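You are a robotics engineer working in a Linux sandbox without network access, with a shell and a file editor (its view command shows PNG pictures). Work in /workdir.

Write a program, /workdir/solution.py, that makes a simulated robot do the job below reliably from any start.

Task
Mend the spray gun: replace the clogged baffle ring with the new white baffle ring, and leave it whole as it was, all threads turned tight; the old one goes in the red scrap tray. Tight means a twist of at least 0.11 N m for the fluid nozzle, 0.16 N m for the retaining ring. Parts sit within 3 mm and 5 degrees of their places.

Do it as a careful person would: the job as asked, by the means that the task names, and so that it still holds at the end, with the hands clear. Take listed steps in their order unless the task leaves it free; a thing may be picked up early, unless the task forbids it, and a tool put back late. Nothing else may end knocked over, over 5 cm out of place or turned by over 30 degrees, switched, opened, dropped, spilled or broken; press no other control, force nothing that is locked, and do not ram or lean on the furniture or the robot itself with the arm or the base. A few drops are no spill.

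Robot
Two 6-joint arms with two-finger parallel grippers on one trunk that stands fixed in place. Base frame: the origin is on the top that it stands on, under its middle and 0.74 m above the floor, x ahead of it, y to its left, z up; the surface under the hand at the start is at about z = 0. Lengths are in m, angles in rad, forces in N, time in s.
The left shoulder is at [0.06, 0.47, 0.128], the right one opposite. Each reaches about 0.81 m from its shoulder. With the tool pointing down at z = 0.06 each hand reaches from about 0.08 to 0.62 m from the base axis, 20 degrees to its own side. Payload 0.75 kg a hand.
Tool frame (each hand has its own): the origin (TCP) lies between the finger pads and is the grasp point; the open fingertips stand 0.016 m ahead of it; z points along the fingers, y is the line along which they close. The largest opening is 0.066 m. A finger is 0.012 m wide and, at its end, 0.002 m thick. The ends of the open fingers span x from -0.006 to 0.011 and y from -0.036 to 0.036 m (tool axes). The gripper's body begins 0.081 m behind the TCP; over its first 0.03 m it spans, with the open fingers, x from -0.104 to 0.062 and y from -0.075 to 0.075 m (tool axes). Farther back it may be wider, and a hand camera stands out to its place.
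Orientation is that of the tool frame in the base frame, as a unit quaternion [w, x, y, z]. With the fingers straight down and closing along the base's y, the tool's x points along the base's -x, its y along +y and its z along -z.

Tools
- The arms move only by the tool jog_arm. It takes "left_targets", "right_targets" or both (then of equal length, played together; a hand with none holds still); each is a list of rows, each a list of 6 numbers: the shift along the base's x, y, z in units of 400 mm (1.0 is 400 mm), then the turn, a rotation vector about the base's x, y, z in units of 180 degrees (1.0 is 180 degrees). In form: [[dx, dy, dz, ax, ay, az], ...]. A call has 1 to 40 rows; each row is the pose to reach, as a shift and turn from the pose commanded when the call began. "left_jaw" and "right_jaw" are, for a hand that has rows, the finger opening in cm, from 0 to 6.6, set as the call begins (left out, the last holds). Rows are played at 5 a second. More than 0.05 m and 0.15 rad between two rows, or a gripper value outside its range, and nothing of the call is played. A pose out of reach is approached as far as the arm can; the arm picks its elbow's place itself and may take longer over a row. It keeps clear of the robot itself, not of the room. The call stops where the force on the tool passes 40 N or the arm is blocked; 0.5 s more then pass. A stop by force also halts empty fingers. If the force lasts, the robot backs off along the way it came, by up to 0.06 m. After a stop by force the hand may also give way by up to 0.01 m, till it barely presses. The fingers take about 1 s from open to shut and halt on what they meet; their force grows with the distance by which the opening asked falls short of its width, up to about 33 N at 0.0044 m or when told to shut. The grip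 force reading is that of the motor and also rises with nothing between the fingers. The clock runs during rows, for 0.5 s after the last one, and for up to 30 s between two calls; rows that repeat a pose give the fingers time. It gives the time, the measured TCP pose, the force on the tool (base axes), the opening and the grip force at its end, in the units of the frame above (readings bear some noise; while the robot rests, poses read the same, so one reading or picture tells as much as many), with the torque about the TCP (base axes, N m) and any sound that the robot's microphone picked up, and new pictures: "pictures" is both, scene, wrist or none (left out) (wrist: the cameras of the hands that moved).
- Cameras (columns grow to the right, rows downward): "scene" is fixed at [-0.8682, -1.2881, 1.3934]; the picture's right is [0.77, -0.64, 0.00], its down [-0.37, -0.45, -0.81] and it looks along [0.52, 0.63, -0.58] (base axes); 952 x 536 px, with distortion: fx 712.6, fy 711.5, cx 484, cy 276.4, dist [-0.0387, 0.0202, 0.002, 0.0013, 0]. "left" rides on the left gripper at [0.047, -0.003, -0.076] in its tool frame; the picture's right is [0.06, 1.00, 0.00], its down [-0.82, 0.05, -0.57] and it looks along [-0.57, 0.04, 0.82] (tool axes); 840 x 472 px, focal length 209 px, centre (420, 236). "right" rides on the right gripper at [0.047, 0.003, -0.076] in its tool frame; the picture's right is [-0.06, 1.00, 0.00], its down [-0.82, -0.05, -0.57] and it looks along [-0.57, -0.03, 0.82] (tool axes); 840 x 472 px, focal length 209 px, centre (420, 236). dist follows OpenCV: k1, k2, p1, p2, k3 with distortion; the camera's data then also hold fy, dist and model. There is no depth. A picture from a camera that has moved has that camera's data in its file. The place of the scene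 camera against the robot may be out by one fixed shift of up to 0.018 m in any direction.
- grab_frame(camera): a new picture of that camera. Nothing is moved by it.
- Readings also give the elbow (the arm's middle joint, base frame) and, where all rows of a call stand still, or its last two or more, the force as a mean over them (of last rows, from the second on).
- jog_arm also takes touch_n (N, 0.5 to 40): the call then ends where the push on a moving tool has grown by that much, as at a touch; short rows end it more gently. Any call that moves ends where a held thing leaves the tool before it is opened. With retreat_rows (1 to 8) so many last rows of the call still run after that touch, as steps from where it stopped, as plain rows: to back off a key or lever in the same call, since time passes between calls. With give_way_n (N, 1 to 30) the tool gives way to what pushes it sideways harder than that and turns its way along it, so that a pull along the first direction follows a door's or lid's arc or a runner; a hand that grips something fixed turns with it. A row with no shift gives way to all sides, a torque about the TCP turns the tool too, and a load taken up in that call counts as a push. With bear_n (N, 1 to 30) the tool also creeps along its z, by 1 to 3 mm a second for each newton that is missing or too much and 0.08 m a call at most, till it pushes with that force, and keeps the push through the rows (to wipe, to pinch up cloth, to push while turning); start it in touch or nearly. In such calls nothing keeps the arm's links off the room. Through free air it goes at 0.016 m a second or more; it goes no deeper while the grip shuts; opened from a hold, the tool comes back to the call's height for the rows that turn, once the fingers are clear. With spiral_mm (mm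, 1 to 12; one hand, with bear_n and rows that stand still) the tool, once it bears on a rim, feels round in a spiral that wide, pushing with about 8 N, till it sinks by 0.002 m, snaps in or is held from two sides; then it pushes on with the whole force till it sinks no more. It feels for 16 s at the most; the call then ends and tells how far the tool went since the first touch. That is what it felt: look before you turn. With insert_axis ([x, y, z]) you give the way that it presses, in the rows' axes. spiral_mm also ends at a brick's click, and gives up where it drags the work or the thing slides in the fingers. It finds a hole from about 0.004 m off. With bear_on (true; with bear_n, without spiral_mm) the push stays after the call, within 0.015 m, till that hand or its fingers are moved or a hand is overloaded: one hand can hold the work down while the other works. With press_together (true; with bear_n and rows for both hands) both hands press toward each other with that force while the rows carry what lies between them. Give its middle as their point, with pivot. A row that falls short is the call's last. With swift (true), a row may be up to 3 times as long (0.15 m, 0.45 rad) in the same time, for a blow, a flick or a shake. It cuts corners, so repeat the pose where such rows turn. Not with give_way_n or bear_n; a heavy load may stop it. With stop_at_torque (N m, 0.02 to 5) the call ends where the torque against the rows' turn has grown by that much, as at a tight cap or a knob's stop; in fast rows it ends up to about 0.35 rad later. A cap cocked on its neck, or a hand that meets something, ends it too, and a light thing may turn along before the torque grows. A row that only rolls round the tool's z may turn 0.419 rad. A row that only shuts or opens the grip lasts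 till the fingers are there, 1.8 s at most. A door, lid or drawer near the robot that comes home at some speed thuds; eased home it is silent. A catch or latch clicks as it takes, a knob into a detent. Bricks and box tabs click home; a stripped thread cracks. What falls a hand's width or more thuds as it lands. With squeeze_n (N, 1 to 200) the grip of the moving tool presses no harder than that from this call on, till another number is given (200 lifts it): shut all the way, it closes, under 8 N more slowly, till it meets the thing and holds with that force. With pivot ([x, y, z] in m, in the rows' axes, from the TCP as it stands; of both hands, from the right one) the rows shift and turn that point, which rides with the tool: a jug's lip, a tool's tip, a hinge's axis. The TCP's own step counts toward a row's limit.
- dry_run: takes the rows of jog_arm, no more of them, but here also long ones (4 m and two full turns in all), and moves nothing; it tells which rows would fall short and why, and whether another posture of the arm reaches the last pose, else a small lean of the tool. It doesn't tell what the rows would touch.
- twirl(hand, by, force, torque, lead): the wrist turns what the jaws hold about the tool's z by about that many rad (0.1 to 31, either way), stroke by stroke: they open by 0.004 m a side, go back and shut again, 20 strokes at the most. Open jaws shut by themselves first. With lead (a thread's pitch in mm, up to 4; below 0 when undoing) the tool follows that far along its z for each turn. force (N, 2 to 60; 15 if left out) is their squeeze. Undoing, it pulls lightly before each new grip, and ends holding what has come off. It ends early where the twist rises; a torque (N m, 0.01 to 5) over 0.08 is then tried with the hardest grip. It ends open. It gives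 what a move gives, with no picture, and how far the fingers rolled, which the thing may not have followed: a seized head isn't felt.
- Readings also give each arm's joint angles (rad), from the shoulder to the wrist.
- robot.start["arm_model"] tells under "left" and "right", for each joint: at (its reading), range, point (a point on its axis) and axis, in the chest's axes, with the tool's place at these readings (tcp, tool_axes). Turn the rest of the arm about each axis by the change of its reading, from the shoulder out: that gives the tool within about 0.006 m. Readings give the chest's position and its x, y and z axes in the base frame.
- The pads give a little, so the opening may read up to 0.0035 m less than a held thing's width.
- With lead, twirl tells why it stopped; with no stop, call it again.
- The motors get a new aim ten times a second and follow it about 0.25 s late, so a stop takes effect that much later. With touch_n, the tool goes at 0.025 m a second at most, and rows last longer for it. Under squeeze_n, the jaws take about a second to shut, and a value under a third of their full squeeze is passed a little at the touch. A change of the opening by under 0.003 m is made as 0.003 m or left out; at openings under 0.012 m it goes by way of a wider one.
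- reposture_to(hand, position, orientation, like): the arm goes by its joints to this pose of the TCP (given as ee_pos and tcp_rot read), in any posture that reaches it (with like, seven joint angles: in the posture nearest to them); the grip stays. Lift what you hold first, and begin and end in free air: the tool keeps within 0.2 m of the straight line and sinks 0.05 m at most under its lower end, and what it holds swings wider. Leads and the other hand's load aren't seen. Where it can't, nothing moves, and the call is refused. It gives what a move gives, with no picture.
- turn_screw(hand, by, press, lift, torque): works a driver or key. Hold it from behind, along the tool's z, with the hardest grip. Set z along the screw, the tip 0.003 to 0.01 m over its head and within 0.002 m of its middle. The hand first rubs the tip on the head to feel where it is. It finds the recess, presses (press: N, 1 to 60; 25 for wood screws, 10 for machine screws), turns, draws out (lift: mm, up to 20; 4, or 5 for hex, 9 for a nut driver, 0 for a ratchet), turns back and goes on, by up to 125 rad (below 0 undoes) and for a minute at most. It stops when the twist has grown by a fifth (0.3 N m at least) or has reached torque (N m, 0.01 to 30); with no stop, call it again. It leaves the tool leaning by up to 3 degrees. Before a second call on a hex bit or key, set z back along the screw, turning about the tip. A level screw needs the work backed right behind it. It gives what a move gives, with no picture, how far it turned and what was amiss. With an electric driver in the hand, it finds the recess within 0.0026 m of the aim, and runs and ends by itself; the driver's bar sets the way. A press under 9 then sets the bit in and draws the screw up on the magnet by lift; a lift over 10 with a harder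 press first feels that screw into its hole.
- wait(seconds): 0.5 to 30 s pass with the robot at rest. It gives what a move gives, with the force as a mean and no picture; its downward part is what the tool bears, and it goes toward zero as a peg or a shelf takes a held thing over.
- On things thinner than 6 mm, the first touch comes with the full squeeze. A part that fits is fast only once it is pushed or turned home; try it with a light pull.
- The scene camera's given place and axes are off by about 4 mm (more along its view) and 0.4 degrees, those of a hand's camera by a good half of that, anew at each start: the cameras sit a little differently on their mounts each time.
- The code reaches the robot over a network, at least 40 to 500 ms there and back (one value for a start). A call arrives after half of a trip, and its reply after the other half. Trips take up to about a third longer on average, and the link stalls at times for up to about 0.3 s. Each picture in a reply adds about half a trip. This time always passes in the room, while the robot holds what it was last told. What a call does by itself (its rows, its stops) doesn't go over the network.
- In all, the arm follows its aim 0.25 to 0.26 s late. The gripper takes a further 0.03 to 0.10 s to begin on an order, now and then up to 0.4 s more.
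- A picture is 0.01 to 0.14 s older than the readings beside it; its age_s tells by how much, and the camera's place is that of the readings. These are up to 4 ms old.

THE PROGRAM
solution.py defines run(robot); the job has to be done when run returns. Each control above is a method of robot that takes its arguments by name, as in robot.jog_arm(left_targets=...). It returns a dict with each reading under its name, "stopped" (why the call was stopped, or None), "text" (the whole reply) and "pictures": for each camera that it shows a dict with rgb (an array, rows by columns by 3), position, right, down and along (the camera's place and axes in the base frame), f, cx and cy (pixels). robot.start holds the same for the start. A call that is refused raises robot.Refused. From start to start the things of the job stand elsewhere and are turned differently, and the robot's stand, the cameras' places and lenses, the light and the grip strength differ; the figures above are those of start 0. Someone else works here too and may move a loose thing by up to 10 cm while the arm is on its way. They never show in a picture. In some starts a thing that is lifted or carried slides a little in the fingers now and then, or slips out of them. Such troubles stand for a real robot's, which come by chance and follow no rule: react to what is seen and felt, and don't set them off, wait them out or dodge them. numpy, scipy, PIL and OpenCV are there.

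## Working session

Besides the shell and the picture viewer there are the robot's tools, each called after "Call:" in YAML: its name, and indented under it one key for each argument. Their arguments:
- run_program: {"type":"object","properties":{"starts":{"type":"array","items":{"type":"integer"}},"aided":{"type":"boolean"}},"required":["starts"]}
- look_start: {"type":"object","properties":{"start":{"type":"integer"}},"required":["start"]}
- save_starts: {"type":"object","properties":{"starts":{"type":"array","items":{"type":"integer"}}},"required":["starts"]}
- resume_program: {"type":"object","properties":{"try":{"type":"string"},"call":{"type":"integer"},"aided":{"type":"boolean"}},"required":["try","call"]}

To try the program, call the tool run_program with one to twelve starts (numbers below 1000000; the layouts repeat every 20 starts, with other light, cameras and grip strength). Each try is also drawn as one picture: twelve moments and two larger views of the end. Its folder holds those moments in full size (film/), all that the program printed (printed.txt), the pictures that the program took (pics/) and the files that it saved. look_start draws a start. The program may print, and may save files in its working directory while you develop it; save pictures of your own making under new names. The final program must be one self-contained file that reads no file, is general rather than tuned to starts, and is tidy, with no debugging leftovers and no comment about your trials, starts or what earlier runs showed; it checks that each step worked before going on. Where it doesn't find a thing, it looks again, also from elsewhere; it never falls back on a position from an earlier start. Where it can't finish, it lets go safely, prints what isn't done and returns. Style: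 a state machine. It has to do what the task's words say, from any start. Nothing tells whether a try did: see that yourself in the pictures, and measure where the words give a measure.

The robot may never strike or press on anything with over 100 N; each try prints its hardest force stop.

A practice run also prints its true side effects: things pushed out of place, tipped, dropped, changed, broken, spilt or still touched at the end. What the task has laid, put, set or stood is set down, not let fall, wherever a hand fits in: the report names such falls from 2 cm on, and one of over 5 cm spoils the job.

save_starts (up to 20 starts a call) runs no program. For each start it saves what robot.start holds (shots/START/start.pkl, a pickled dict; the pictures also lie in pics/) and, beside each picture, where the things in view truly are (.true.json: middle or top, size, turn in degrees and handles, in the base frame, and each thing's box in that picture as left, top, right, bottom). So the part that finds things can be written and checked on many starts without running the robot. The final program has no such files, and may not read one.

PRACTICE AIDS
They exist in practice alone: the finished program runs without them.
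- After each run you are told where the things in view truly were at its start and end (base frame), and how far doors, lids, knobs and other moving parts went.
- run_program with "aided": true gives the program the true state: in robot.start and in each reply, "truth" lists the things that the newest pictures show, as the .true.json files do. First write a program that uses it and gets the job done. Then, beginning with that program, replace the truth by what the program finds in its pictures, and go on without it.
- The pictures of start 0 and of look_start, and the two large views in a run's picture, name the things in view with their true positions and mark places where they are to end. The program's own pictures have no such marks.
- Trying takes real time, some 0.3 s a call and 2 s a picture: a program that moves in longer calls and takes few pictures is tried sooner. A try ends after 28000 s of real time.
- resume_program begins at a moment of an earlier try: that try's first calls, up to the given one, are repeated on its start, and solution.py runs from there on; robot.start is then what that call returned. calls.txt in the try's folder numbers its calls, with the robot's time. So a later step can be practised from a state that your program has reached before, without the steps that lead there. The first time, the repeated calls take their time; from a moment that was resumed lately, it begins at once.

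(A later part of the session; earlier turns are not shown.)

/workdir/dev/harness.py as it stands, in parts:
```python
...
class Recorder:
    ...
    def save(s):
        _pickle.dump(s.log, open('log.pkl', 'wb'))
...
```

Call:
run_program:
  starts: [6000,6001,6003,6005,6007,6008,6010,6011,6013,6014,6016,6019]
  aided: false

```text
start 6000: the program ran to its end; ended at 1443 s after 964 calls; force stops 0; side effects: none; picture: runs/066_start6000/film.png
truly, at the start (base frame, m): spray gun vice middle [0.284, -0.025, 0.083], turned -116.0 degrees; white baffle ring middle [0.305, -0.216, 0.019], turned -106.0 degrees; brass air cap middle [0.266, -0.078, 0.173], turned -116.0 degrees; fluid nozzle middle [0.266, -0.078, 0.167], turned -116.0 degrees; retaining ring middle [0.266, -0.078, 0.149], turned -116.0 degrees; red scrap tray inside top [0.231, 0.232, 0.004], turned -95.0 degrees; gun parts board middle [0.266, -0.283, 0.011], turned -106.0 degrees; spray gun leaflet middle [0.531, -0.085, 0.133], turned -92.0 degrees; red scrap tray middle [0.231, 0.232, 0.014], turned -95.0 degrees
truly, at the end (base frame, m): spray gun vice middle [0.283, -0.025, 0.083], turned -116.0 degrees; brass air cap middle [0.266, -0.077, 0.172], turned -116.0 degrees; retaining ring middle [0.265, -0.078, 0.149], turned -68.0 degrees; clogged baffle ring middle [0.231, 0.232, 0.009], turned -86.0 degrees; red scrap tray inside top [0.231, 0.232, 0.004], turned -95.0 degrees; gun parts board middle [0.266, -0.282, 0.011], turned -106.0 degrees; red scrap tray middle [0.231, 0.232, 0.014], turned -95.0 degrees; first print browser page middle [0.312, -0.742, 0.553], turned to -44.0 degrees (shut -55.0, open 55.0)
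truly, parts that move: first print browser page turns from -55 (shut) to 55 (open) degrees: -44 at the start, -44 to -44 on the way, -44 at the end
The spray gun is mended.

start 6001: the program ran to its end; ended at 1362 s after 956 calls; force stops 0; side effects: none; picture: runs/066_start6001/film.png
truly, at the start (base frame, m): spray gun vice middle [0.201, 0.043, 0.083], turned -73.0 degrees; white baffle ring middle [0.169, -0.203, 0.019], turned -58.0 degrees; brass air cap middle [0.223, -0.007, 0.173], turned -73.0 degrees; fluid nozzle middle [0.223, -0.007, 0.167], turned -73.0 degrees; retaining ring middle [0.223, -0.007, 0.149], turned -73.0 degrees; red scrap tray inside top [0.134, 0.256, 0.004], turned -113.0 degrees; spray gun leaflet middle [0.419, -0.069, 0.133], turned -91.0 degrees; red scrap tray middle [0.134, 0.256, 0.014], turned -113.0 degrees; gun parts board middle [0.192, -0.277, 0.011], turned -58.0 degrees
truly, at the end (base frame, m): spray gun vice middle [0.201, 0.043, 0.083], turned -74.0 degrees; brass air cap middle [0.223, -0.008, 0.172], turned -74.0 degrees; retaining ring middle [0.223, -0.008, 0.149], turned -31.0 degrees; clogged baffle ring middle [0.134, 0.255, 0.009], turned 76.0 degrees; red scrap tray inside top [0.134, 0.256, 0.004], turned -113.0 degrees; gun parts board middle [0.192, -0.277, 0.011], turned -57.0 degrees; red scrap tray middle [0.134, 0.256, 0.014], turned -113.0 degrees; first print browser page middle [0.212, -0.742, 0.553], turned to -44.0 degrees (shut -55.0, open 55.0); spray gun leaflet middle [0.419, -0.069, 0.133], turned -91.0 degrees
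truly, parts that move: first print browser page turns from -55 (shut) to 55 (open) degrees: -44 at the start, -44 to -44 on the way, -44 at the end
The spray gun is mended.

start 6003: the program ran to its end; ended at 1531 s after 1012 calls; force stops 0; side effects: none; picture: runs/066_start6003/film.png
truly, at the start (base frame, m): spray gun vice middle [0.232, 0.079, 0.083], turned -111.0 degrees; white baffle ring middle [0.255, -0.173, 0.019], turned -81.0 degrees; brass air cap middle [0.218, 0.025, 0.173], turned -111.0 degrees; retaining ring middle [0.218, 0.025, 0.149], turned -111.0 degrees; red scrap tray inside top [0.219, 0.304, 0.004], turned -120.0 degrees; red scrap tray middle [0.219, 0.304, 0.014], turned -120.0 degrees; first print browser page middle [0.313, -0.692, 0.553], turned to -44.0 degrees (shut -55.0, open 55.0); second print browser page middle [0.296, -0.757, 0.553], turned to -36.0 degrees (shut -55.0, open 55.0); gun parts board middle [0.247, -0.251, 0.011], turned -81.0 degrees; spray gun leaflet middle [0.483, -0.053, 0.133], turned -82.0 degrees
truly, at the end (base frame, m): spray gun vice middle [0.231, 0.079, 0.083], turned -111.0 degrees; brass air cap middle [0.218, 0.025, 0.172], turned -111.0 degrees; retaining ring middle [0.217, 0.025, 0.149], turned -59.0 degrees; clogged baffle ring middle [0.22, 0.303, 0.009], turned 48.0 degrees; red scrap tray inside top [0.219, 0.304, 0.004], turned -120.0 degrees; red scrap tray middle [0.219, 0.304, 0.014], turned -120.0 degrees; gun parts board middle [0.247, -0.251, 0.011], turned -81.0 degrees; first print browser page middle [0.313, -0.692, 0.553], turned to -44.0 degrees (shut -55.0, open 55.0); second print browser page middle [0.296, -0.757, 0.553], turned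 to -36.0 degrees (shut -55.0, open 55.0)
truly, parts that move: first print browser page turns from -55 (shut) to 55 (open) degrees: -44 at the start, -44 to -44 on the way, -44 at the end; second print browser page turns from -55 (shut) to 55 (open) degrees: -36 at the start, -36 to -36 on the way, -36 at the end
Setback: the left arm was stopped: stopped in row 4 (left hand): the held thing left the tool; the commanded pose is now the measured one
Setback: the retaining ring is not where it was
The spray gun is mended.

start 6005: the program ran to its end; ended at 1718 s after 1023 calls; force stops 0; side effects: none; picture: runs/066_start6005/film.png
truly, at the start (base frame, m): spray gun vice middle [0.175, 0.022, 0.083], turned -115.0 degrees; white baffle ring middle [0.316, -0.168, 0.019], turned -87.0 degrees; brass air cap middle [0.158, -0.031, 0.173], turned -115.0 degrees; retaining ring middle [0.158, -0.031, 0.149], turned -115.0 degrees; red scrap tray inside top [0.27, 0.254, 0.004], turned -110.0 degrees; gun parts board middle [0.301, -0.244, 0.011], turned -87.0 degrees; red scrap tray middle [0.27, 0.254, 0.014], turned -110.0 degrees; spray gun leaflet middle [0.584, 0.062, 0.133], turned -92.0 degrees
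truly, at the end (base frame, m): spray gun vice middle [0.175, 0.021, 0.083], turned -115.0 degrees; brass air cap middle [0.157, -0.032, 0.172], turned -116.0 degrees; retaining ring middle [0.157, -0.032, 0.149], turned -76.0 degrees; clogged baffle ring middle [0.271, 0.252, 0.009], turned -100.0 degrees; red scrap tray inside top [0.27, 0.254, 0.004], turned -110.0 degrees; red scrap tray middle [0.27, 0.254, 0.014], turned -110.0 degrees; gun parts board middle [0.301, -0.245, 0.011], turned -86.0 degrees; first print browser page middle [0.363, -0.692, 0.553], turned to -44.0 degrees (shut -55.0, open 55.0)
truly, parts that move: first print browser page turns from -55 (shut) to 55 (open) degrees: -44 at the start, -44 to -44 on the way, -44 at the end
Setback: the fluid nozzle is not where it was
The spray gun is mended.

start 6007: the program ran to its end; ended at 1398 s after 987 calls; force stops 0; side effects: none; picture: runs/066_start6007/film.png
truly, at the start (base frame, m): spray gun vice middle [0.175, -0.03, 0.083], turned -126.0 degrees; white baffle ring middle [0.25, -0.2, 0.019], turned -87.0 degrees; brass air cap middle [0.148, -0.079, 0.173], turned -126.0 degrees; retaining ring middle [0.148, -0.079, 0.149], turned -126.0 degrees; red scrap tray inside top [0.172, 0.266, 0.004], turned -116.0 degrees; spray gun leaflet middle [0.458, -0.135, 0.133], turned -86.0 degrees; gun parts board middle [0.233, -0.276, 0.011], turned -87.0 degrees; red scrap tray middle [0.172, 0.266, 0.014], turned -116.0 degrees
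truly, at the end (base frame, m): spray gun vice middle [0.174, -0.03, 0.083], turned -126.0 degrees; brass air cap middle [0.148, -0.079, 0.172], turned -126.0 degrees; retaining ring middle [0.148, -0.079, 0.149], turned 97.0 degrees; clogged baffle ring middle [0.171, 0.265, 0.009], turned 99.0 degrees; red scrap tray inside top [0.172, 0.266, 0.004], turned -116.0 degrees; gun parts board middle [0.233, -0.276, 0.011], turned -87.0 degrees; red scrap tray middle [0.172, 0.266, 0.014], turned -116.0 degrees; spray gun leaflet middle [0.458, -0.135, 0.133], turned -86.0 degrees; first print browser page middle [0.262, -0.742, 0.553], turned to -44.0 degrees (shut -55.0, open 55.0)
truly, parts that move: first print browser page turns from -55 (shut) to 55 (open) degrees: -44 at the start, -44 to -44 on the way, -44 at the end
The spray gun is mended.

start 6008: the program ran to its end; ended at 1989 s after 1079 calls; force stops 0; side effects: none; picture: runs/066_start6008/film.png
truly, at the start (base frame, m): spray gun vice middle [0.234, -0.01, 0.083], turned -106.0 degrees; white baffle ring middle [0.236, -0.205, 0.019], turned -74.0 degrees; brass air cap middle [0.226, -0.065, 0.173], turned -106.0 degrees; fluid nozzle middle [0.226, -0.065, 0.167], turned -106.0 degrees; retaining ring middle [0.226, -0.065, 0.149], turned -106.0 degrees; red scrap tray inside top [0.224, 0.24, 0.004], turned -82.0 degrees; spray gun leaflet middle [0.461, -0.146, 0.133], turned -96.0 degrees; gun parts board middle [0.237, -0.282, 0.011], turned -74.0 degrees; red scrap tray middle [0.224, 0.24, 0.014], turned -82.0 degrees
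truly, at the end (base frame, m): spray gun vice middle [0.234, -0.01, 0.083], turned -106.0 degrees; brass air cap middle [0.225, -0.065, 0.172], turned -107.0 degrees; retaining ring middle [0.225, -0.065, 0.149], turned -72.0 degrees; clogged baffle ring middle [0.224, 0.238, 0.009], turned 118.0 degrees; red scrap tray inside top [0.224, 0.24, 0.004], turned -82.0 degrees; gun parts board middle [0.237, -0.282, 0.011], turned -74.0 degrees; red scrap tray middle [0.224, 0.24, 0.014], turned -82.0 degrees; spray gun leaflet middle [0.461, -0.146, 0.133], turned -96.0 degrees
The spray gun is mended.

start 6010: the program ran to its end; ended at 1502 s after 1011 calls; force stops 0; side effects: none; picture: runs/066_start6010/film.png
truly, at the start (base frame, m): spray gun vice middle [0.248, -0.093, 0.083], turned -106.0 degrees; white baffle ring middle [0.22, -0.262, 0.019], turned -73.0 degrees; brass air cap middle [0.239, -0.148, 0.173], turned -106.0 degrees; fluid nozzle middle [0.239, -0.148, 0.167], turned -106.0 degrees; retaining ring middle [0.239, -0.148, 0.149], turned -106.0 degrees; red scrap tray inside top [0.261, 0.216, 0.004], turned -70.0 degrees; spray gun leaflet middle [0.46, -0.124, 0.133], turned -87.0 degrees; gun parts board middle [0.222, -0.339, 0.011], turned -73.0 degrees; red scrap tray middle [0.261, 0.216, 0.014], turned -70.0 degrees
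truly, at the end (base frame, m): spray gun vice middle [0.247, -0.093, 0.083], turned -107.0 degrees; brass air cap middle [0.238, -0.148, 0.172], turned -107.0 degrees; retaining ring middle [0.238, -0.148, 0.149], turned -38.0 degrees; clogged baffle ring middle [0.262, 0.216, 0.009], turned -45.0 degrees; red scrap tray inside top [0.261, 0.216, 0.004], turned -70.0 degrees; gun parts board middle [0.223, -0.339, 0.011], turned -73.0 degrees; red scrap tray middle [0.261, 0.216, 0.014], turned -70.0 degrees; spray gun leaflet middle [0.46, -0.124, 0.133], turned -87.0 degrees
The spray gun is mended.

start 6011: the program ran to its end; ended at 1422 s after 1040 calls; force stops 0; side effects: none; picture: runs/066_start6011/film.png
truly, at the start (base frame, m): spray gun vice middle [0.264, 0.028, 0.083], turned -89.0 degrees; white baffle ring middle [0.315, -0.162, 0.019], turned -96.0 degrees; brass air cap middle [0.272, -0.027, 0.173], turned -89.0 degrees; fluid nozzle middle [0.272, -0.027, 0.167], turned -89.0 degrees; retaining ring middle [0.272, -0.027, 0.149], turned -89.0 degrees; red scrap tray inside top [0.303, 0.315, 0.004], turned -112.0 degrees; red scrap tray middle [0.303, 0.315, 0.014], turned -112.0 degrees; gun parts board middle [0.288, -0.235, 0.011], turned -96.0 degrees; spray gun leaflet middle [0.529, -0.114, 0.133], turned -103.0 degrees
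truly, at the end (base frame, m): spray gun vice middle [0.264, 0.028, 0.083], turned -89.0 degrees; brass air cap middle [0.272, -0.027, 0.172], turned -89.0 degrees; retaining ring middle [0.272, -0.027, 0.149], turned 123.0 degrees; clogged baffle ring middle [0.303, 0.315, 0.009], turned 74.0 degrees; red scrap tray inside top [0.303, 0.315, 0.004], turned -112.0 degrees; red scrap tray middle [0.303, 0.315, 0.014], turned -112.0 degrees; gun parts board middle [0.288, -0.235, 0.011], turned -96.0 degrees; first print browser page middle [0.363, -0.692, 0.553], turned to -44.0 degrees (shut -55.0, open 55.0); second print browser page middle [0.346, -0.757, 0.553], turned to -36.0 degrees (shut -55.0, open 55.0)
truly, parts that move: first print browser page turns from -55 (shut) to 55 (open) degrees: -44 at the start, -44 to -44 on the way, -44 at the end; second print browser page turns from -55 (shut) to 55 (open) degrees: -36 at the start, -36 to -36 on the way, -36 at the end
The spray gun is mended.

start 6013: the program ran to its end; ended at 1508 s after 1038 calls; force stops 0; side effects: none; picture: runs/066_start6013/film.png
truly, at the start (base frame, m): spray gun vice middle [0.205, -0.025, 0.083], turned -102.0 degrees; white baffle ring middle [0.32, -0.22, 0.019], turned -90.0 degrees; brass air cap middle [0.2, -0.08, 0.173], turned -102.0 degrees; fluid nozzle middle [0.2, -0.08, 0.167], turned -102.0 degrees; retaining ring middle [0.2, -0.08, 0.149], turned -102.0 degrees; red scrap tray inside top [0.258, 0.225, 0.004], turned -113.0 degrees; gun parts board middle [0.3, -0.295, 0.011], turned -90.0 degrees; spray gun leaflet middle [0.524, -0.022, 0.133], turned -76.0 degrees; red scrap tray middle [0.258, 0.225, 0.014], turned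 -113.0 degrees
truly, at the end (base frame, m): spray gun vice middle [0.205, -0.025, 0.083], turned -103.0 degrees; brass air cap middle [0.2, -0.08, 0.172], turned -105.0 degrees; retaining ring middle [0.2, -0.08, 0.149], turned 131.0 degrees; clogged baffle ring middle [0.258, 0.224, 0.009], turned -91.0 degrees; red scrap tray inside top [0.258, 0.225, 0.004], turned -113.0 degrees; gun parts board middle [0.3, -0.295, 0.011], turned -90.0 degrees; red scrap tray middle [0.258, 0.225, 0.014], turned -113.0 degrees; first print browser page middle [0.362, -0.742, 0.553], turned to -44.0 degrees (shut -55.0, open 55.0)
truly, parts that move: first print browser page turns from -55 (shut) to 55 (open) degrees: -44 at the start, -44 to -44 on the way, -44 at the end
Setback: the right arm was stopped: stopped in row 6 (right hand): the held thing left the tool; the commanded pose is now the measured one
Setback: the fluid nozzle is no longer between the fingers
The spray gun is mended.

start 6014: the program ran to its end; ended at 1770 s after 1031 calls; force stops 0; side effects: none; picture: runs/066_start6014/film.png
truly, at the start (base frame, m): spray gun vice middle [0.229, -0.06, 0.083], turned -53.0 degrees; white baffle ring middle [0.32, -0.22, 0.019], turned -90.0 degrees; brass air cap middle [0.267, -0.1, 0.173], turned -53.0 degrees; fluid nozzle middle [0.267, -0.1, 0.167], turned -53.0 degrees; retaining ring middle [0.267, -0.1, 0.149], turned -53.0 degrees; red scrap tray inside top [0.279, 0.224, 0.004], turned -83.0 degrees; red scrap tray middle [0.279, 0.224, 0.014], turned -83.0 degrees; gun parts board middle [0.3, -0.295, 0.011], turned -90.0 degrees; spray gun leaflet middle [0.517, -0.115, 0.133], turned -79.0 degrees
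truly, at the end (base frame, m): spray gun vice middle [0.229, -0.061, 0.083], turned -53.0 degrees; brass air cap middle [0.267, -0.101, 0.172], turned -52.0 degrees; fluid nozzle middle [0.267, -0.101, 0.167], turned -29.0 degrees; retaining ring middle [0.267, -0.101, 0.149], turned -20.0 degrees; clogged baffle ring middle [0.279, 0.225, 0.009], turned -118.0 degrees; red scrap tray inside top [0.279, 0.224, 0.004], turned -83.0 degrees; gun parts board middle [0.3, -0.295, 0.011], turned -90.0 degrees; red scrap tray middle [0.279, 0.224, 0.014], turned -83.0 degrees; first print browser page middle [0.362, -0.742, 0.553], turned to -44.0 degrees (shut -55.0, open 55.0)
truly, parts that move: first print browser page turns from -55 (shut) to 55 (open) degrees: -44 at the start, -44 to -44 on the way, -44 at the end
Setback: the right arm was stopped: stopped in row 6 (right hand): the held thing left the tool; the commanded pose is now the measured one
Setback: the right arm was stopped: stopped in row 6 (right hand): the held thing left the tool; the commanded pose is now the measured one
The spray gun is mended.

start 6016: the program ran to its end; ended at 1604 s after 1193 calls; force stops 0; side effects: none; picture: runs/066_start6016/film.png
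truly, at the start (base frame, m): spray gun vice middle [0.307, -0.001, 0.083], turned -106.0 degrees; white baffle ring middle [0.355, -0.195, 0.019], turned -106.0 degrees; brass air cap middle [0.299, -0.056, 0.173], turned -106.0 degrees; fluid nozzle middle [0.299, -0.056, 0.167], turned -106.0 degrees; retaining ring middle [0.299, -0.056, 0.149], turned -106.0 degrees; red scrap tray inside top [0.298, 0.284, 0.004], turned -95.0 degrees; gun parts board middle [0.314, -0.261, 0.011], turned -106.0 degrees; spray gun leaflet middle [0.539, -0.114, 0.133], turned -93.0 degrees; red scrap tray middle [0.298, 0.284, 0.014], turned -95.0 degrees
truly, at the end (base frame, m): spray gun vice middle [0.306, -0.002, 0.083], turned -106.0 degrees; brass air cap middle [0.298, -0.057, 0.172], turned -107.0 degrees; retaining ring middle [0.298, -0.057, 0.149], turned 135.0 degrees; clogged baffle ring middle [0.299, 0.285, 0.009], turned -91.0 degrees; red scrap tray inside top [0.298, 0.284, 0.004], turned -95.0 degrees; red scrap tray middle [0.298, 0.284, 0.014], turned -95.0 degrees; gun parts board middle [0.315, -0.261, 0.011], turned -106.0 degrees; first print browser page middle [0.363, -0.742, 0.553], turned to -44.0 degrees (shut -55.0, open 55.0)
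truly, parts that move: first print browser page turns from -55 (shut) to 55 (open) degrees: -44 at the start, -44 to -44 on the way, -44 at the end
The spray gun is mended.

start 6019: the program ran to its end; ended at 1656 s after 970 calls; force stops 0; side effects: none; picture: runs/066_start6019/film.png
truly, at the start (base frame, m): spray gun vice middle [0.224, -0.038, 0.083], turned -68.0 degrees; white baffle ring middle [0.32, -0.214, 0.019], turned -93.0 degrees; brass air cap middle [0.25, -0.086, 0.173], turned -68.0 degrees; fluid nozzle middle [0.25, -0.086, 0.167], turned -68.0 degrees; retaining ring middle [0.25, -0.086, 0.149], turned -68.0 degrees; red scrap tray inside top [0.226, 0.234, 0.004], turned -107.0 degrees; spray gun leaflet middle [0.463, 0.064, 0.133], turned -80.0 degrees; gun parts board middle [0.296, -0.288, 0.011], turned -93.0 degrees; red scrap tray middle [0.226, 0.234, 0.014], turned -107.0 degrees
truly, at the end (base frame, m): spray gun vice middle [0.223, -0.039, 0.083], turned -69.0 degrees; brass air cap middle [0.249, -0.089, 0.172], turned -70.0 degrees; fluid nozzle middle [0.249, -0.088, 0.167], turned -20.0 degrees; retaining ring middle [0.249, -0.088, 0.149], turned -19.0 degrees; clogged baffle ring middle [0.226, 0.233, 0.009], turned -159.0 degrees; red scrap tray inside top [0.226, 0.234, 0.004], turned -107.0 degrees; gun parts board middle [0.296, -0.287, 0.011], turned -93.0 degrees; red scrap tray middle [0.226, 0.234, 0.014], turned -107.0 degrees
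The spray gun is mended.
```

```bash
cd /workdir; cp solution.py good_066.py; ls runs/066_start6003 runs/066_start6003/film; ls runs/066_start6003/pics | wc -l; sed -n '1,3p;560,566p' runs/066_start6003/calls.txt | cut -c1-400; python3 - <<'E'
from PIL import Image,ImageDraw
import glob
rs=sorted(glob.glob('runs/066_start*'))
W=Image.new('RGB',(640*3,380*4))
for i,r in enumerate(rs):
    im=Image.open(r+'/film.png').convert('RGB');w,h=im.size
    c=im.crop((w//2,620,w,h)).resize((640,380));ImageDraw.Draw(c).text((5,5),r[-4:],fill=(255,255,0))
    W.paste(c,(640*(i%3),380*(i//3)))
W.save('v/end066.png')
E
```

```text
runs/066_start6003:
calls.txt
film
film.png
pics
printed.txt
solution.py

runs/066_start6003/film:
00_0s.png
01_36s.png
02_114s.png
03_175s.png
04_246s.png
05_346s.png
06_550s.png
07_757s.png
08_931s.png
09_1090s.png
10_1344s.png
11_1531s.png
478
1 0.8 s reposture_to
2 2.7 s jog_arm
3 3.5 s reposture_to
560 924.6 s grab_frame
561 926.4 s jog_arm
562 928.1 s jog_arm
563 929.7 s jog_arm
564 931.3 s jog_arm
565 933.1 s jog_arm
566 934.8 s jog_arm
```

View /workdir/v/end066.png

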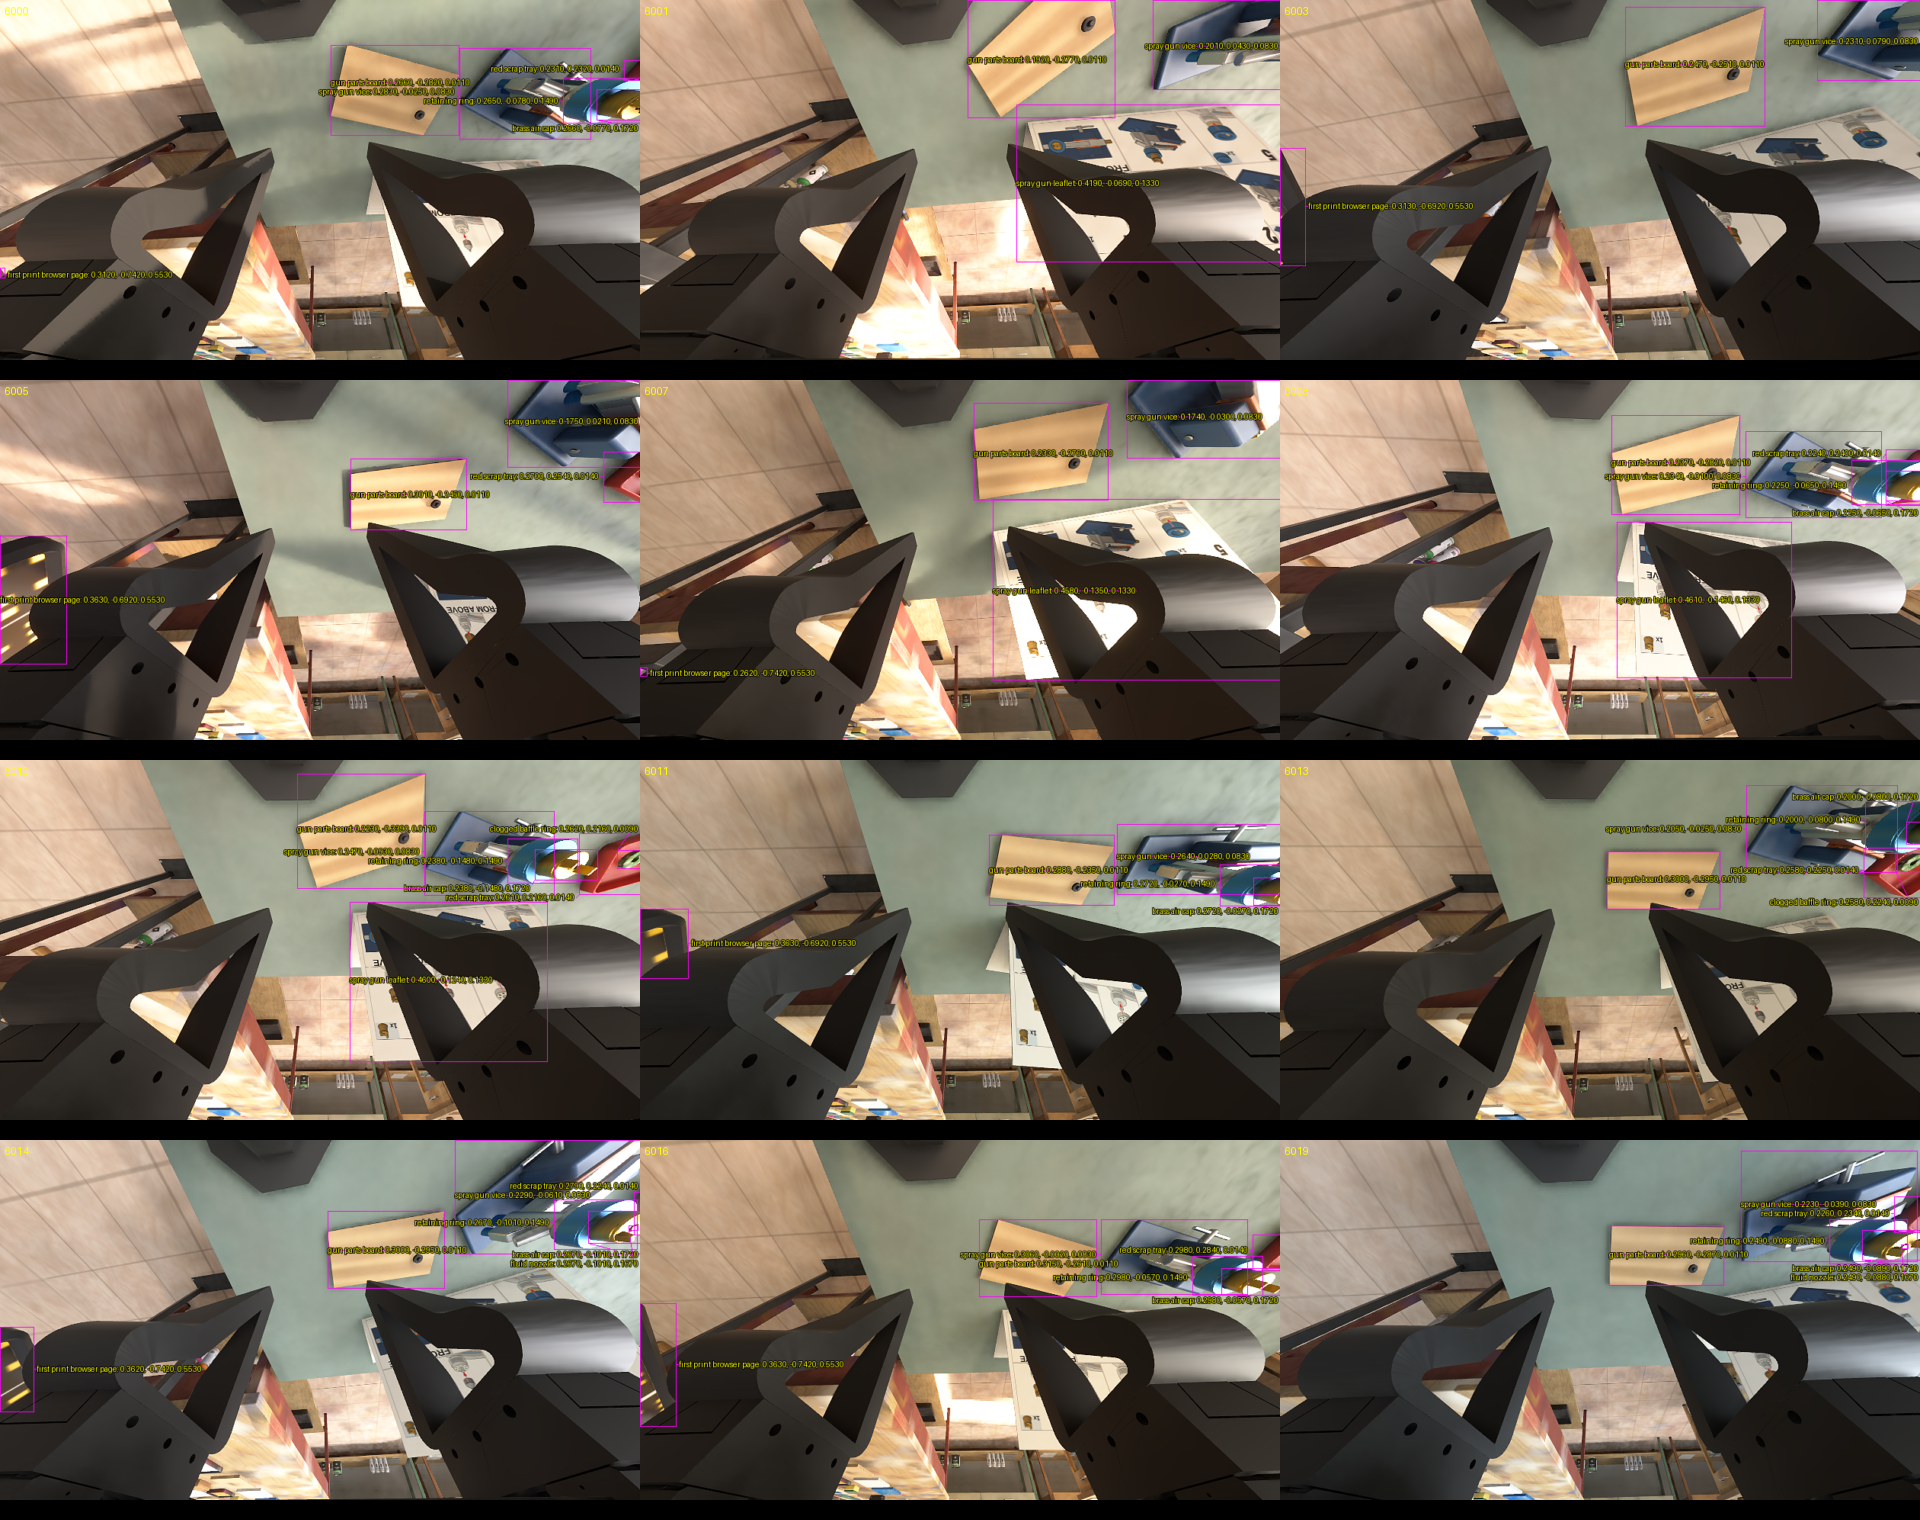

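```bash
cd /workdir; ls runs/066_start6003/pics | sed -n 1,6p; python3 - <<'E'
from PIL import Image,ImageDraw
import glob,re
rs=sorted(glob.glob('runs/066_start*'))
W=Image.new('RGB',(480*4,400*3))
for i,r in enumerate(rs):
    C=[l.split() for l in open(r+'/calls.txt')]
    C=[(int(c[0]),float(c[1]),c[3]) for c in C]
    blocks=[];run=0;g=0
    for n,t,k in C:
        if k=='jog_arm': run+=1
        else:
            if k=='grab_frame': g+=1
            if run>=14: blocks.append((n,t,run,g))
            run=0
    gaps=[(b[1]-a[1],j) for j,(a,b) in enumerate(zip(blocks,blocks[1:])) if a[0]>400 and a[2]>=14]
    j=max(gaps)[1]
    pics=sorted(glob.glob(r+'/pics/*.png'),key=lambda p:int(p.split('/')[-1].split('_')[0]))
    pics=[p for p in pics if int(p.split('/')[-1].split('_')[0])>0]
    print(r[-4:],[(b[0],b[2]) for b in blocks],'->',blocks[j][0],len(pics),g)
    k=min(blocks[j][3]-1,len(pics)-1)
    im=Image.open(pics[k]).convert('RGB').crop((300,70,540,270)).resize((480,400),Image.LANCZOS)
    ImageDraw.Draw(im).text((5,5),r[-4:]+' '+pics[k].split('/')[-1],fill=(255,255,0))
    W.paste(im,(480*(i%4),400*(i//4)))
W.save('v/noz066.png')
E
```

```text
000_left.json
000_left.png
000_right.json
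000_right.png
000_scene.json
000_scene.png
6000 [(117, 14), (459, 44), (507, 44), (555, 44), (591, 32), (809, 44), (858, 44), (914, 45), (952, 32)] -> 591 226 226
6001 [(109, 14), (457, 44), (508, 44), (562, 46), (602, 35), (798, 53), (850, 46), (904, 45), (944, 36)] -> 602 224 224
6003 [(122, 16), (462, 44), (510, 44), (558, 44), (612, 35), (835, 44), (885, 44), (944, 46), (997, 36)] -> 612 236 236
6005 [(104, 14), (502, 44), (552, 44), (603, 44), (646, 35), (863, 44), (914, 45), (968, 44), (1011, 36)] -> 646 240 240
6007 [(109, 14), (493, 45), (541, 44), (589, 44), (628, 34), (821, 45), (873, 44), (930, 50), (975, 39)] -> 628 233 233
6008 [(167, 15), (523, 44), (573, 44), (628, 44), (670, 32), (914, 45), (964, 46), (1017, 48), (1067, 38)] -> 670 242 242
6010 [(109, 20), (319, 15), (501, 44), (551, 45), (599, 44), (637, 34), (841, 45), (903, 44), (954, 44), (999, 35)] -> 637 232 232
6011 [(101, 14), (290, 15), (479, 44), (530, 44), (589, 44), (653, 34), (833, 48), (900, 46), (971, 44), (1028, 36)] -> 653 241 241
6013 [(111, 20), (310, 14), (413, 14), (527, 44), (578, 44), (633, 45), (675, 37), (879, 44), (929, 45), (992, 44), (1026, 30)] -> 675 243 243
6014 [(114, 15), (155, 14), (312, 15), (483, 46), (533, 45), (581, 44), (617, 32), (864, 45), (923, 44), (974, 46), (1019, 35)] -> 617 244 244
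6016 [(116, 18), (333, 14), (506, 44), (561, 45), (609, 44), (658, 33), (899, 88), (987, 82), (1099, 100), (1181, 75)] -> 658 226 226
6019 [(108, 16), (152, 15), (466, 44), (518, 44), (567, 45), (604, 33), (799, 47), (862, 48), (913, 44), (958, 30)] -> 604 223 223
```

View /workdir/v/noz066.png

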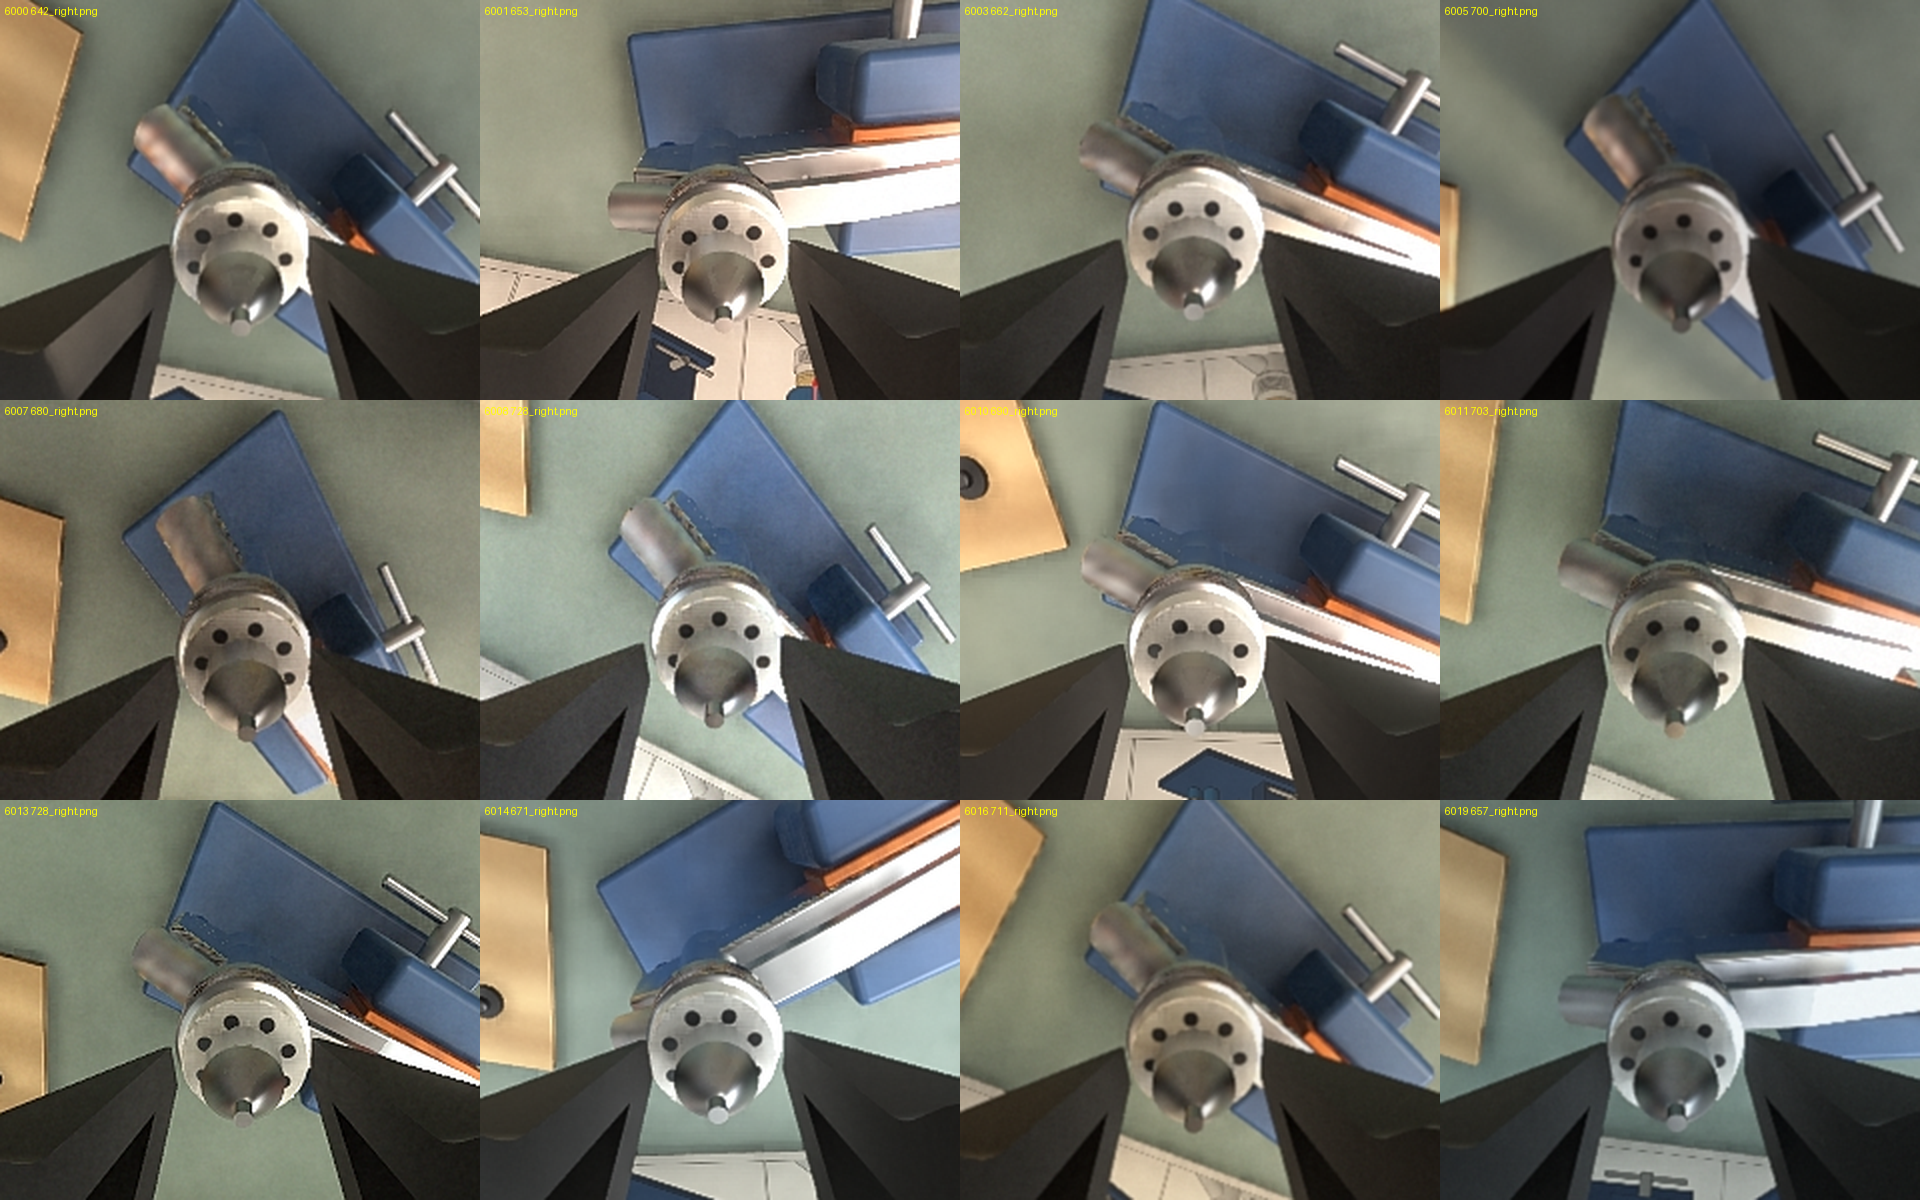

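```bash
cd /workdir; sed -n '1100,1110p;1174,1183p' runs/066_start6016/calls.txt; cat > solution.py <<'E'
import numpy as np
def run(robot):
    s=robot.start
    q0=s['right_joint angles'][6]
    print('end: q',q0,'torque',s['right_wrist_torque'],'gap',s['right_finger_gap'])
    R=None
    def step(a):
        from scipy.spatial.transform import Rotation
        w,x,y,z=s['right_tcp_rot']
        ax=Rotation.from_quat([x,y,z,w]).as_matrix()[:,2]
        r=robot.jog_arm(right_targets=[[0,0,0,*(ax*a/np.pi)]])
        return round(np.degrees(r['right_joint angles'][6]-q0),1),round(r['right_wrist_torque'][2],2)
    print('back',[step(-0.04) for _ in range(30)])
    print('forth',[step(0.04) for _ in range(31)])
E
```

```text
1100 1508.9 s jog_arm
1101 1509.0 s grab_frame
1102 1511.1 s jog_arm
1103 1512.7 s jog_arm
1104 1514.3 s jog_arm
1105 1514.4 s grab_frame
1106 1516.6 s jog_arm
1107 1517.4 s jog_arm
1108 1518.2 s jog_arm
1109 1519.0 s jog_arm
1110 1519.8 s jog_arm
1174 1571.0 s jog_arm
1175 1571.8 s jog_arm
1176 1572.5 s jog_arm
1177 1573.3 s jog_arm
1178 1574.1 s jog_arm
1179 1574.9 s jog_arm
1180 1577.4 s jog_arm
1181 1577.5 s grab_frame
1182 1579.5 s jog_arm
1183 1579.6 s grab_frame
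```

Call:
resume_program:
  try: "066_start6016"
  call: 1178
  aided: false

```text
start 6016: the program ran to its end; ended at 1623 s after 61 calls; force stops 0; side effects: sg ring is still touched; picture: runs/067_start6016/film.png
truly, at the start (base frame, m): spray gun vice middle [0.307, -0.001, 0.083], turned -106.0 degrees; white baffle ring middle [0.355, -0.195, 0.019], turned -106.0 degrees; brass air cap middle [0.299, -0.056, 0.173], turned -106.0 degrees; fluid nozzle middle [0.299, -0.056, 0.167], turned -106.0 degrees; retaining ring middle [0.299, -0.056, 0.149], turned -106.0 degrees; red scrap tray inside top [0.298, 0.284, 0.004], turned -95.0 degrees; gun parts board middle [0.314, -0.261, 0.011], turned -106.0 degrees; spray gun leaflet middle [0.539, -0.114, 0.133], turned -93.0 degrees; red scrap tray middle [0.298, 0.284, 0.014], turned -95.0 degrees
truly, at the end (base frame, m): spray gun vice middle [0.306, -0.002, 0.083], turned -106.0 degrees; white baffle ring middle [0.297, -0.057, 0.149], turned -106.0 degrees; brass air cap middle [0.298, -0.057, 0.172], turned -107.0 degrees; fluid nozzle middle [0.298, -0.057, 0.167], turned 134.0 degrees; retaining ring middle [0.298, -0.057, 0.149], turned 132.0 degrees; clogged baffle ring middle [0.299, 0.285, 0.009], turned -91.0 degrees; red scrap tray inside top [0.298, 0.284, 0.004], turned -95.0 degrees; spray gun leaflet middle [0.539, -0.114, 0.133], turned -93.0 degrees; gun parts board middle [0.315, -0.261, 0.011], turned -106.0 degrees; red scrap tray middle [0.298, 0.284, 0.014], turned -95.0 degrees
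end: q 0.52 torque [0.31, -0.11, 0.26] gap 0.0444
back [(np.float64(-0.1), -0.04), (np.float64(-0.9), -0.25), (np.float64(-3.4), -0.21), (np.float64(-5.9), -0.17), (np.float64(-8.5), -0.14), (np.float64(-11.0), -0.14), (np.float64(-13.7), -0.08), (np.float64(-15.6), -0.06), (np.float64(-18.5), -0.04), (np.float64(-20.9), 0.0), (np.float64(-22.7), -0.07), (np.float64(-25.4), -0.06), (np.float64(-27.7), -0.03), (np.float64(-29.9), -0.09), (np.float64(-32.3), -0.03), (np.float64(-34.6), -0.06), (np.float64(-36.9), -0.05), (np.float64(-39.1), -0.05), (np.float64(-41.3), -0.04), (np.float64(-43.7), -0.05), (np.float64(-46.0), -0.09), (np.float64(-48.2), -0.08), (np.float64(-50.5), -0.06), (np.float64(-53.0), -0.06), (np.float64(-55.4), -0.07), (np.float64(-57.7), -0.03), (np.float64(-59.5), -0.03), (np.float64(-62.1), -0.05), (np.float64(-64.3), -0.05), (np.float64(-66.9), -0.05)]
forth [(np.float64(-65.2), 0.09), (np.float64(-62.9), 0.02), (np.float64(-60.7), 0.04), (np.float64(-58.4), 0.06), (np.float64(-56.3), 0.07), (np.float64(-53.8), 0.06), (np.float64(-51.4), 0.03), (np.float64(-49.1), 0.09), (np.float64(-46.9), 0.03), (np.float64(-44.4), 0.06), (np.float64(-42.3), 0.09), (np.float64(-40.0), 0.04), (np.float64(-37.6), 0.06), (np.float64(-35.6), 0.07), (np.float64(-33.3), 0.1), (np.float64(-31.1), 0.04), (np.float64(-28.7), 0.09), (np.float64(-26.3), 0.06), (np.float64(-23.7), 0.07), (np.float64(-21.8), 0.05), (np.float64(-19.3), 0.04), (np.float64(-16.8), 0.05), (np.float64(-14.8), 0.05), (np.float64(-12.7), 0.06), (np.float64(-10.5), 0.15), (np.float64(-8.2), 0.18), (np.float64(-6.1), 0.22), (np.float64(-4.2), 0.24), (np.float64(-1.8), 0.27), (np.float64(0.2), 0.28), (np.float64(2.4), 0.27)]
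```

```bash
cd /workdir; cp good_066.py solution.py; cat runs/067*/printed.txt | sed 's/np.float64//g'
```

```text
end: q 0.52 torque [0.31, -0.11, 0.26] gap 0.0444
back [((-0.1), -0.04), ((-0.9), -0.25), ((-3.4), -0.21), ((-5.9), -0.17), ((-8.5), -0.14), ((-11.0), -0.14), ((-13.7), -0.08), ((-15.6), -0.06), ((-18.5), -0.04), ((-20.9), 0.0), ((-22.7), -0.07), ((-25.4), -0.06), ((-27.7), -0.03), ((-29.9), -0.09), ((-32.3), -0.03), ((-34.6), -0.06), ((-36.9), -0.05), ((-39.1), -0.05), ((-41.3), -0.04), ((-43.7), -0.05), ((-46.0), -0.09), ((-48.2), -0.08), ((-50.5), -0.06), ((-53.0), -0.06), ((-55.4), -0.07), ((-57.7), -0.03), ((-59.5), -0.03), ((-62.1), -0.05), ((-64.3), -0.05), ((-66.9), -0.05)]
forth [((-65.2), 0.09), ((-62.9), 0.02), ((-60.7), 0.04), ((-58.4), 0.06), ((-56.3), 0.07), ((-53.8), 0.06), ((-51.4), 0.03), ((-49.1), 0.09), ((-46.9), 0.03), ((-44.4), 0.06), ((-42.3), 0.09), ((-40.0), 0.04), ((-37.6), 0.06), ((-35.6), 0.07), ((-33.3), 0.1), ((-31.1), 0.04), ((-28.7), 0.09), ((-26.3), 0.06), ((-23.7), 0.07), ((-21.8), 0.05), ((-19.3), 0.04), ((-16.8), 0.05), ((-14.8), 0.05), ((-12.7), 0.06), ((-10.5), 0.15), ((-8.2), 0.18), ((-6.1), 0.22), ((-4.2), 0.24), ((-1.8), 0.27), ((0.2), 0.28), ((2.4), 0.27)]
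```

```bash
cd /workdir; cmp solution.py good_066.py && cmp solution.py runs/066_start6016/solution.py && echo "solution.py is the version run in batch 066"; python3 -m py_compile solution.py && echo compiles; wc -l solution.py; awk 'length>120' solution.py | wc -l; grep -n 'open(\|pickle\|truth\|np.load\|imwrite\|TODO\|debug' solution.py; grep -n '#' solution.py | grep -i 'trial\|start [0-9]\|earlier run\|tried'; tail -8 solution.py; for r in runs/066_start*; do echo "${r: -4}: $(grep -c Setback $r/printed.txt) setbacks, $(tail -1 $r/printed.txt)"; done
```

```text
solution.py is the version run in batch 066
compiles
2072 solution.py
0
                undone.append(STATES[undone[-1]][2])
            print('Not done:', ', '.join(undone))
            return
    print('The spray gun is mended.')


def run(robot):
    work(Job(robot), 'find the things')
6000: 0 setbacks, The spray gun is mended.
6001: 0 setbacks, The spray gun is mended.
6003: 2 setbacks, The spray gun is mended.
6005: 1 setbacks, The spray gun is mended.
6007: 0 setbacks, The spray gun is mended.
6008: 0 setbacks, The spray gun is mended.
6010: 0 setbacks, The spray gun is mended.
6011: 0 setbacks, The spray gun is mended.
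6013: 2 setbacks, The spray gun is mended.
6014: 2 setbacks, The spray gun is mended.
6016: 0 setbacks, The spray gun is mended.
6019: 0 setbacks, The spray gun is mended.
```

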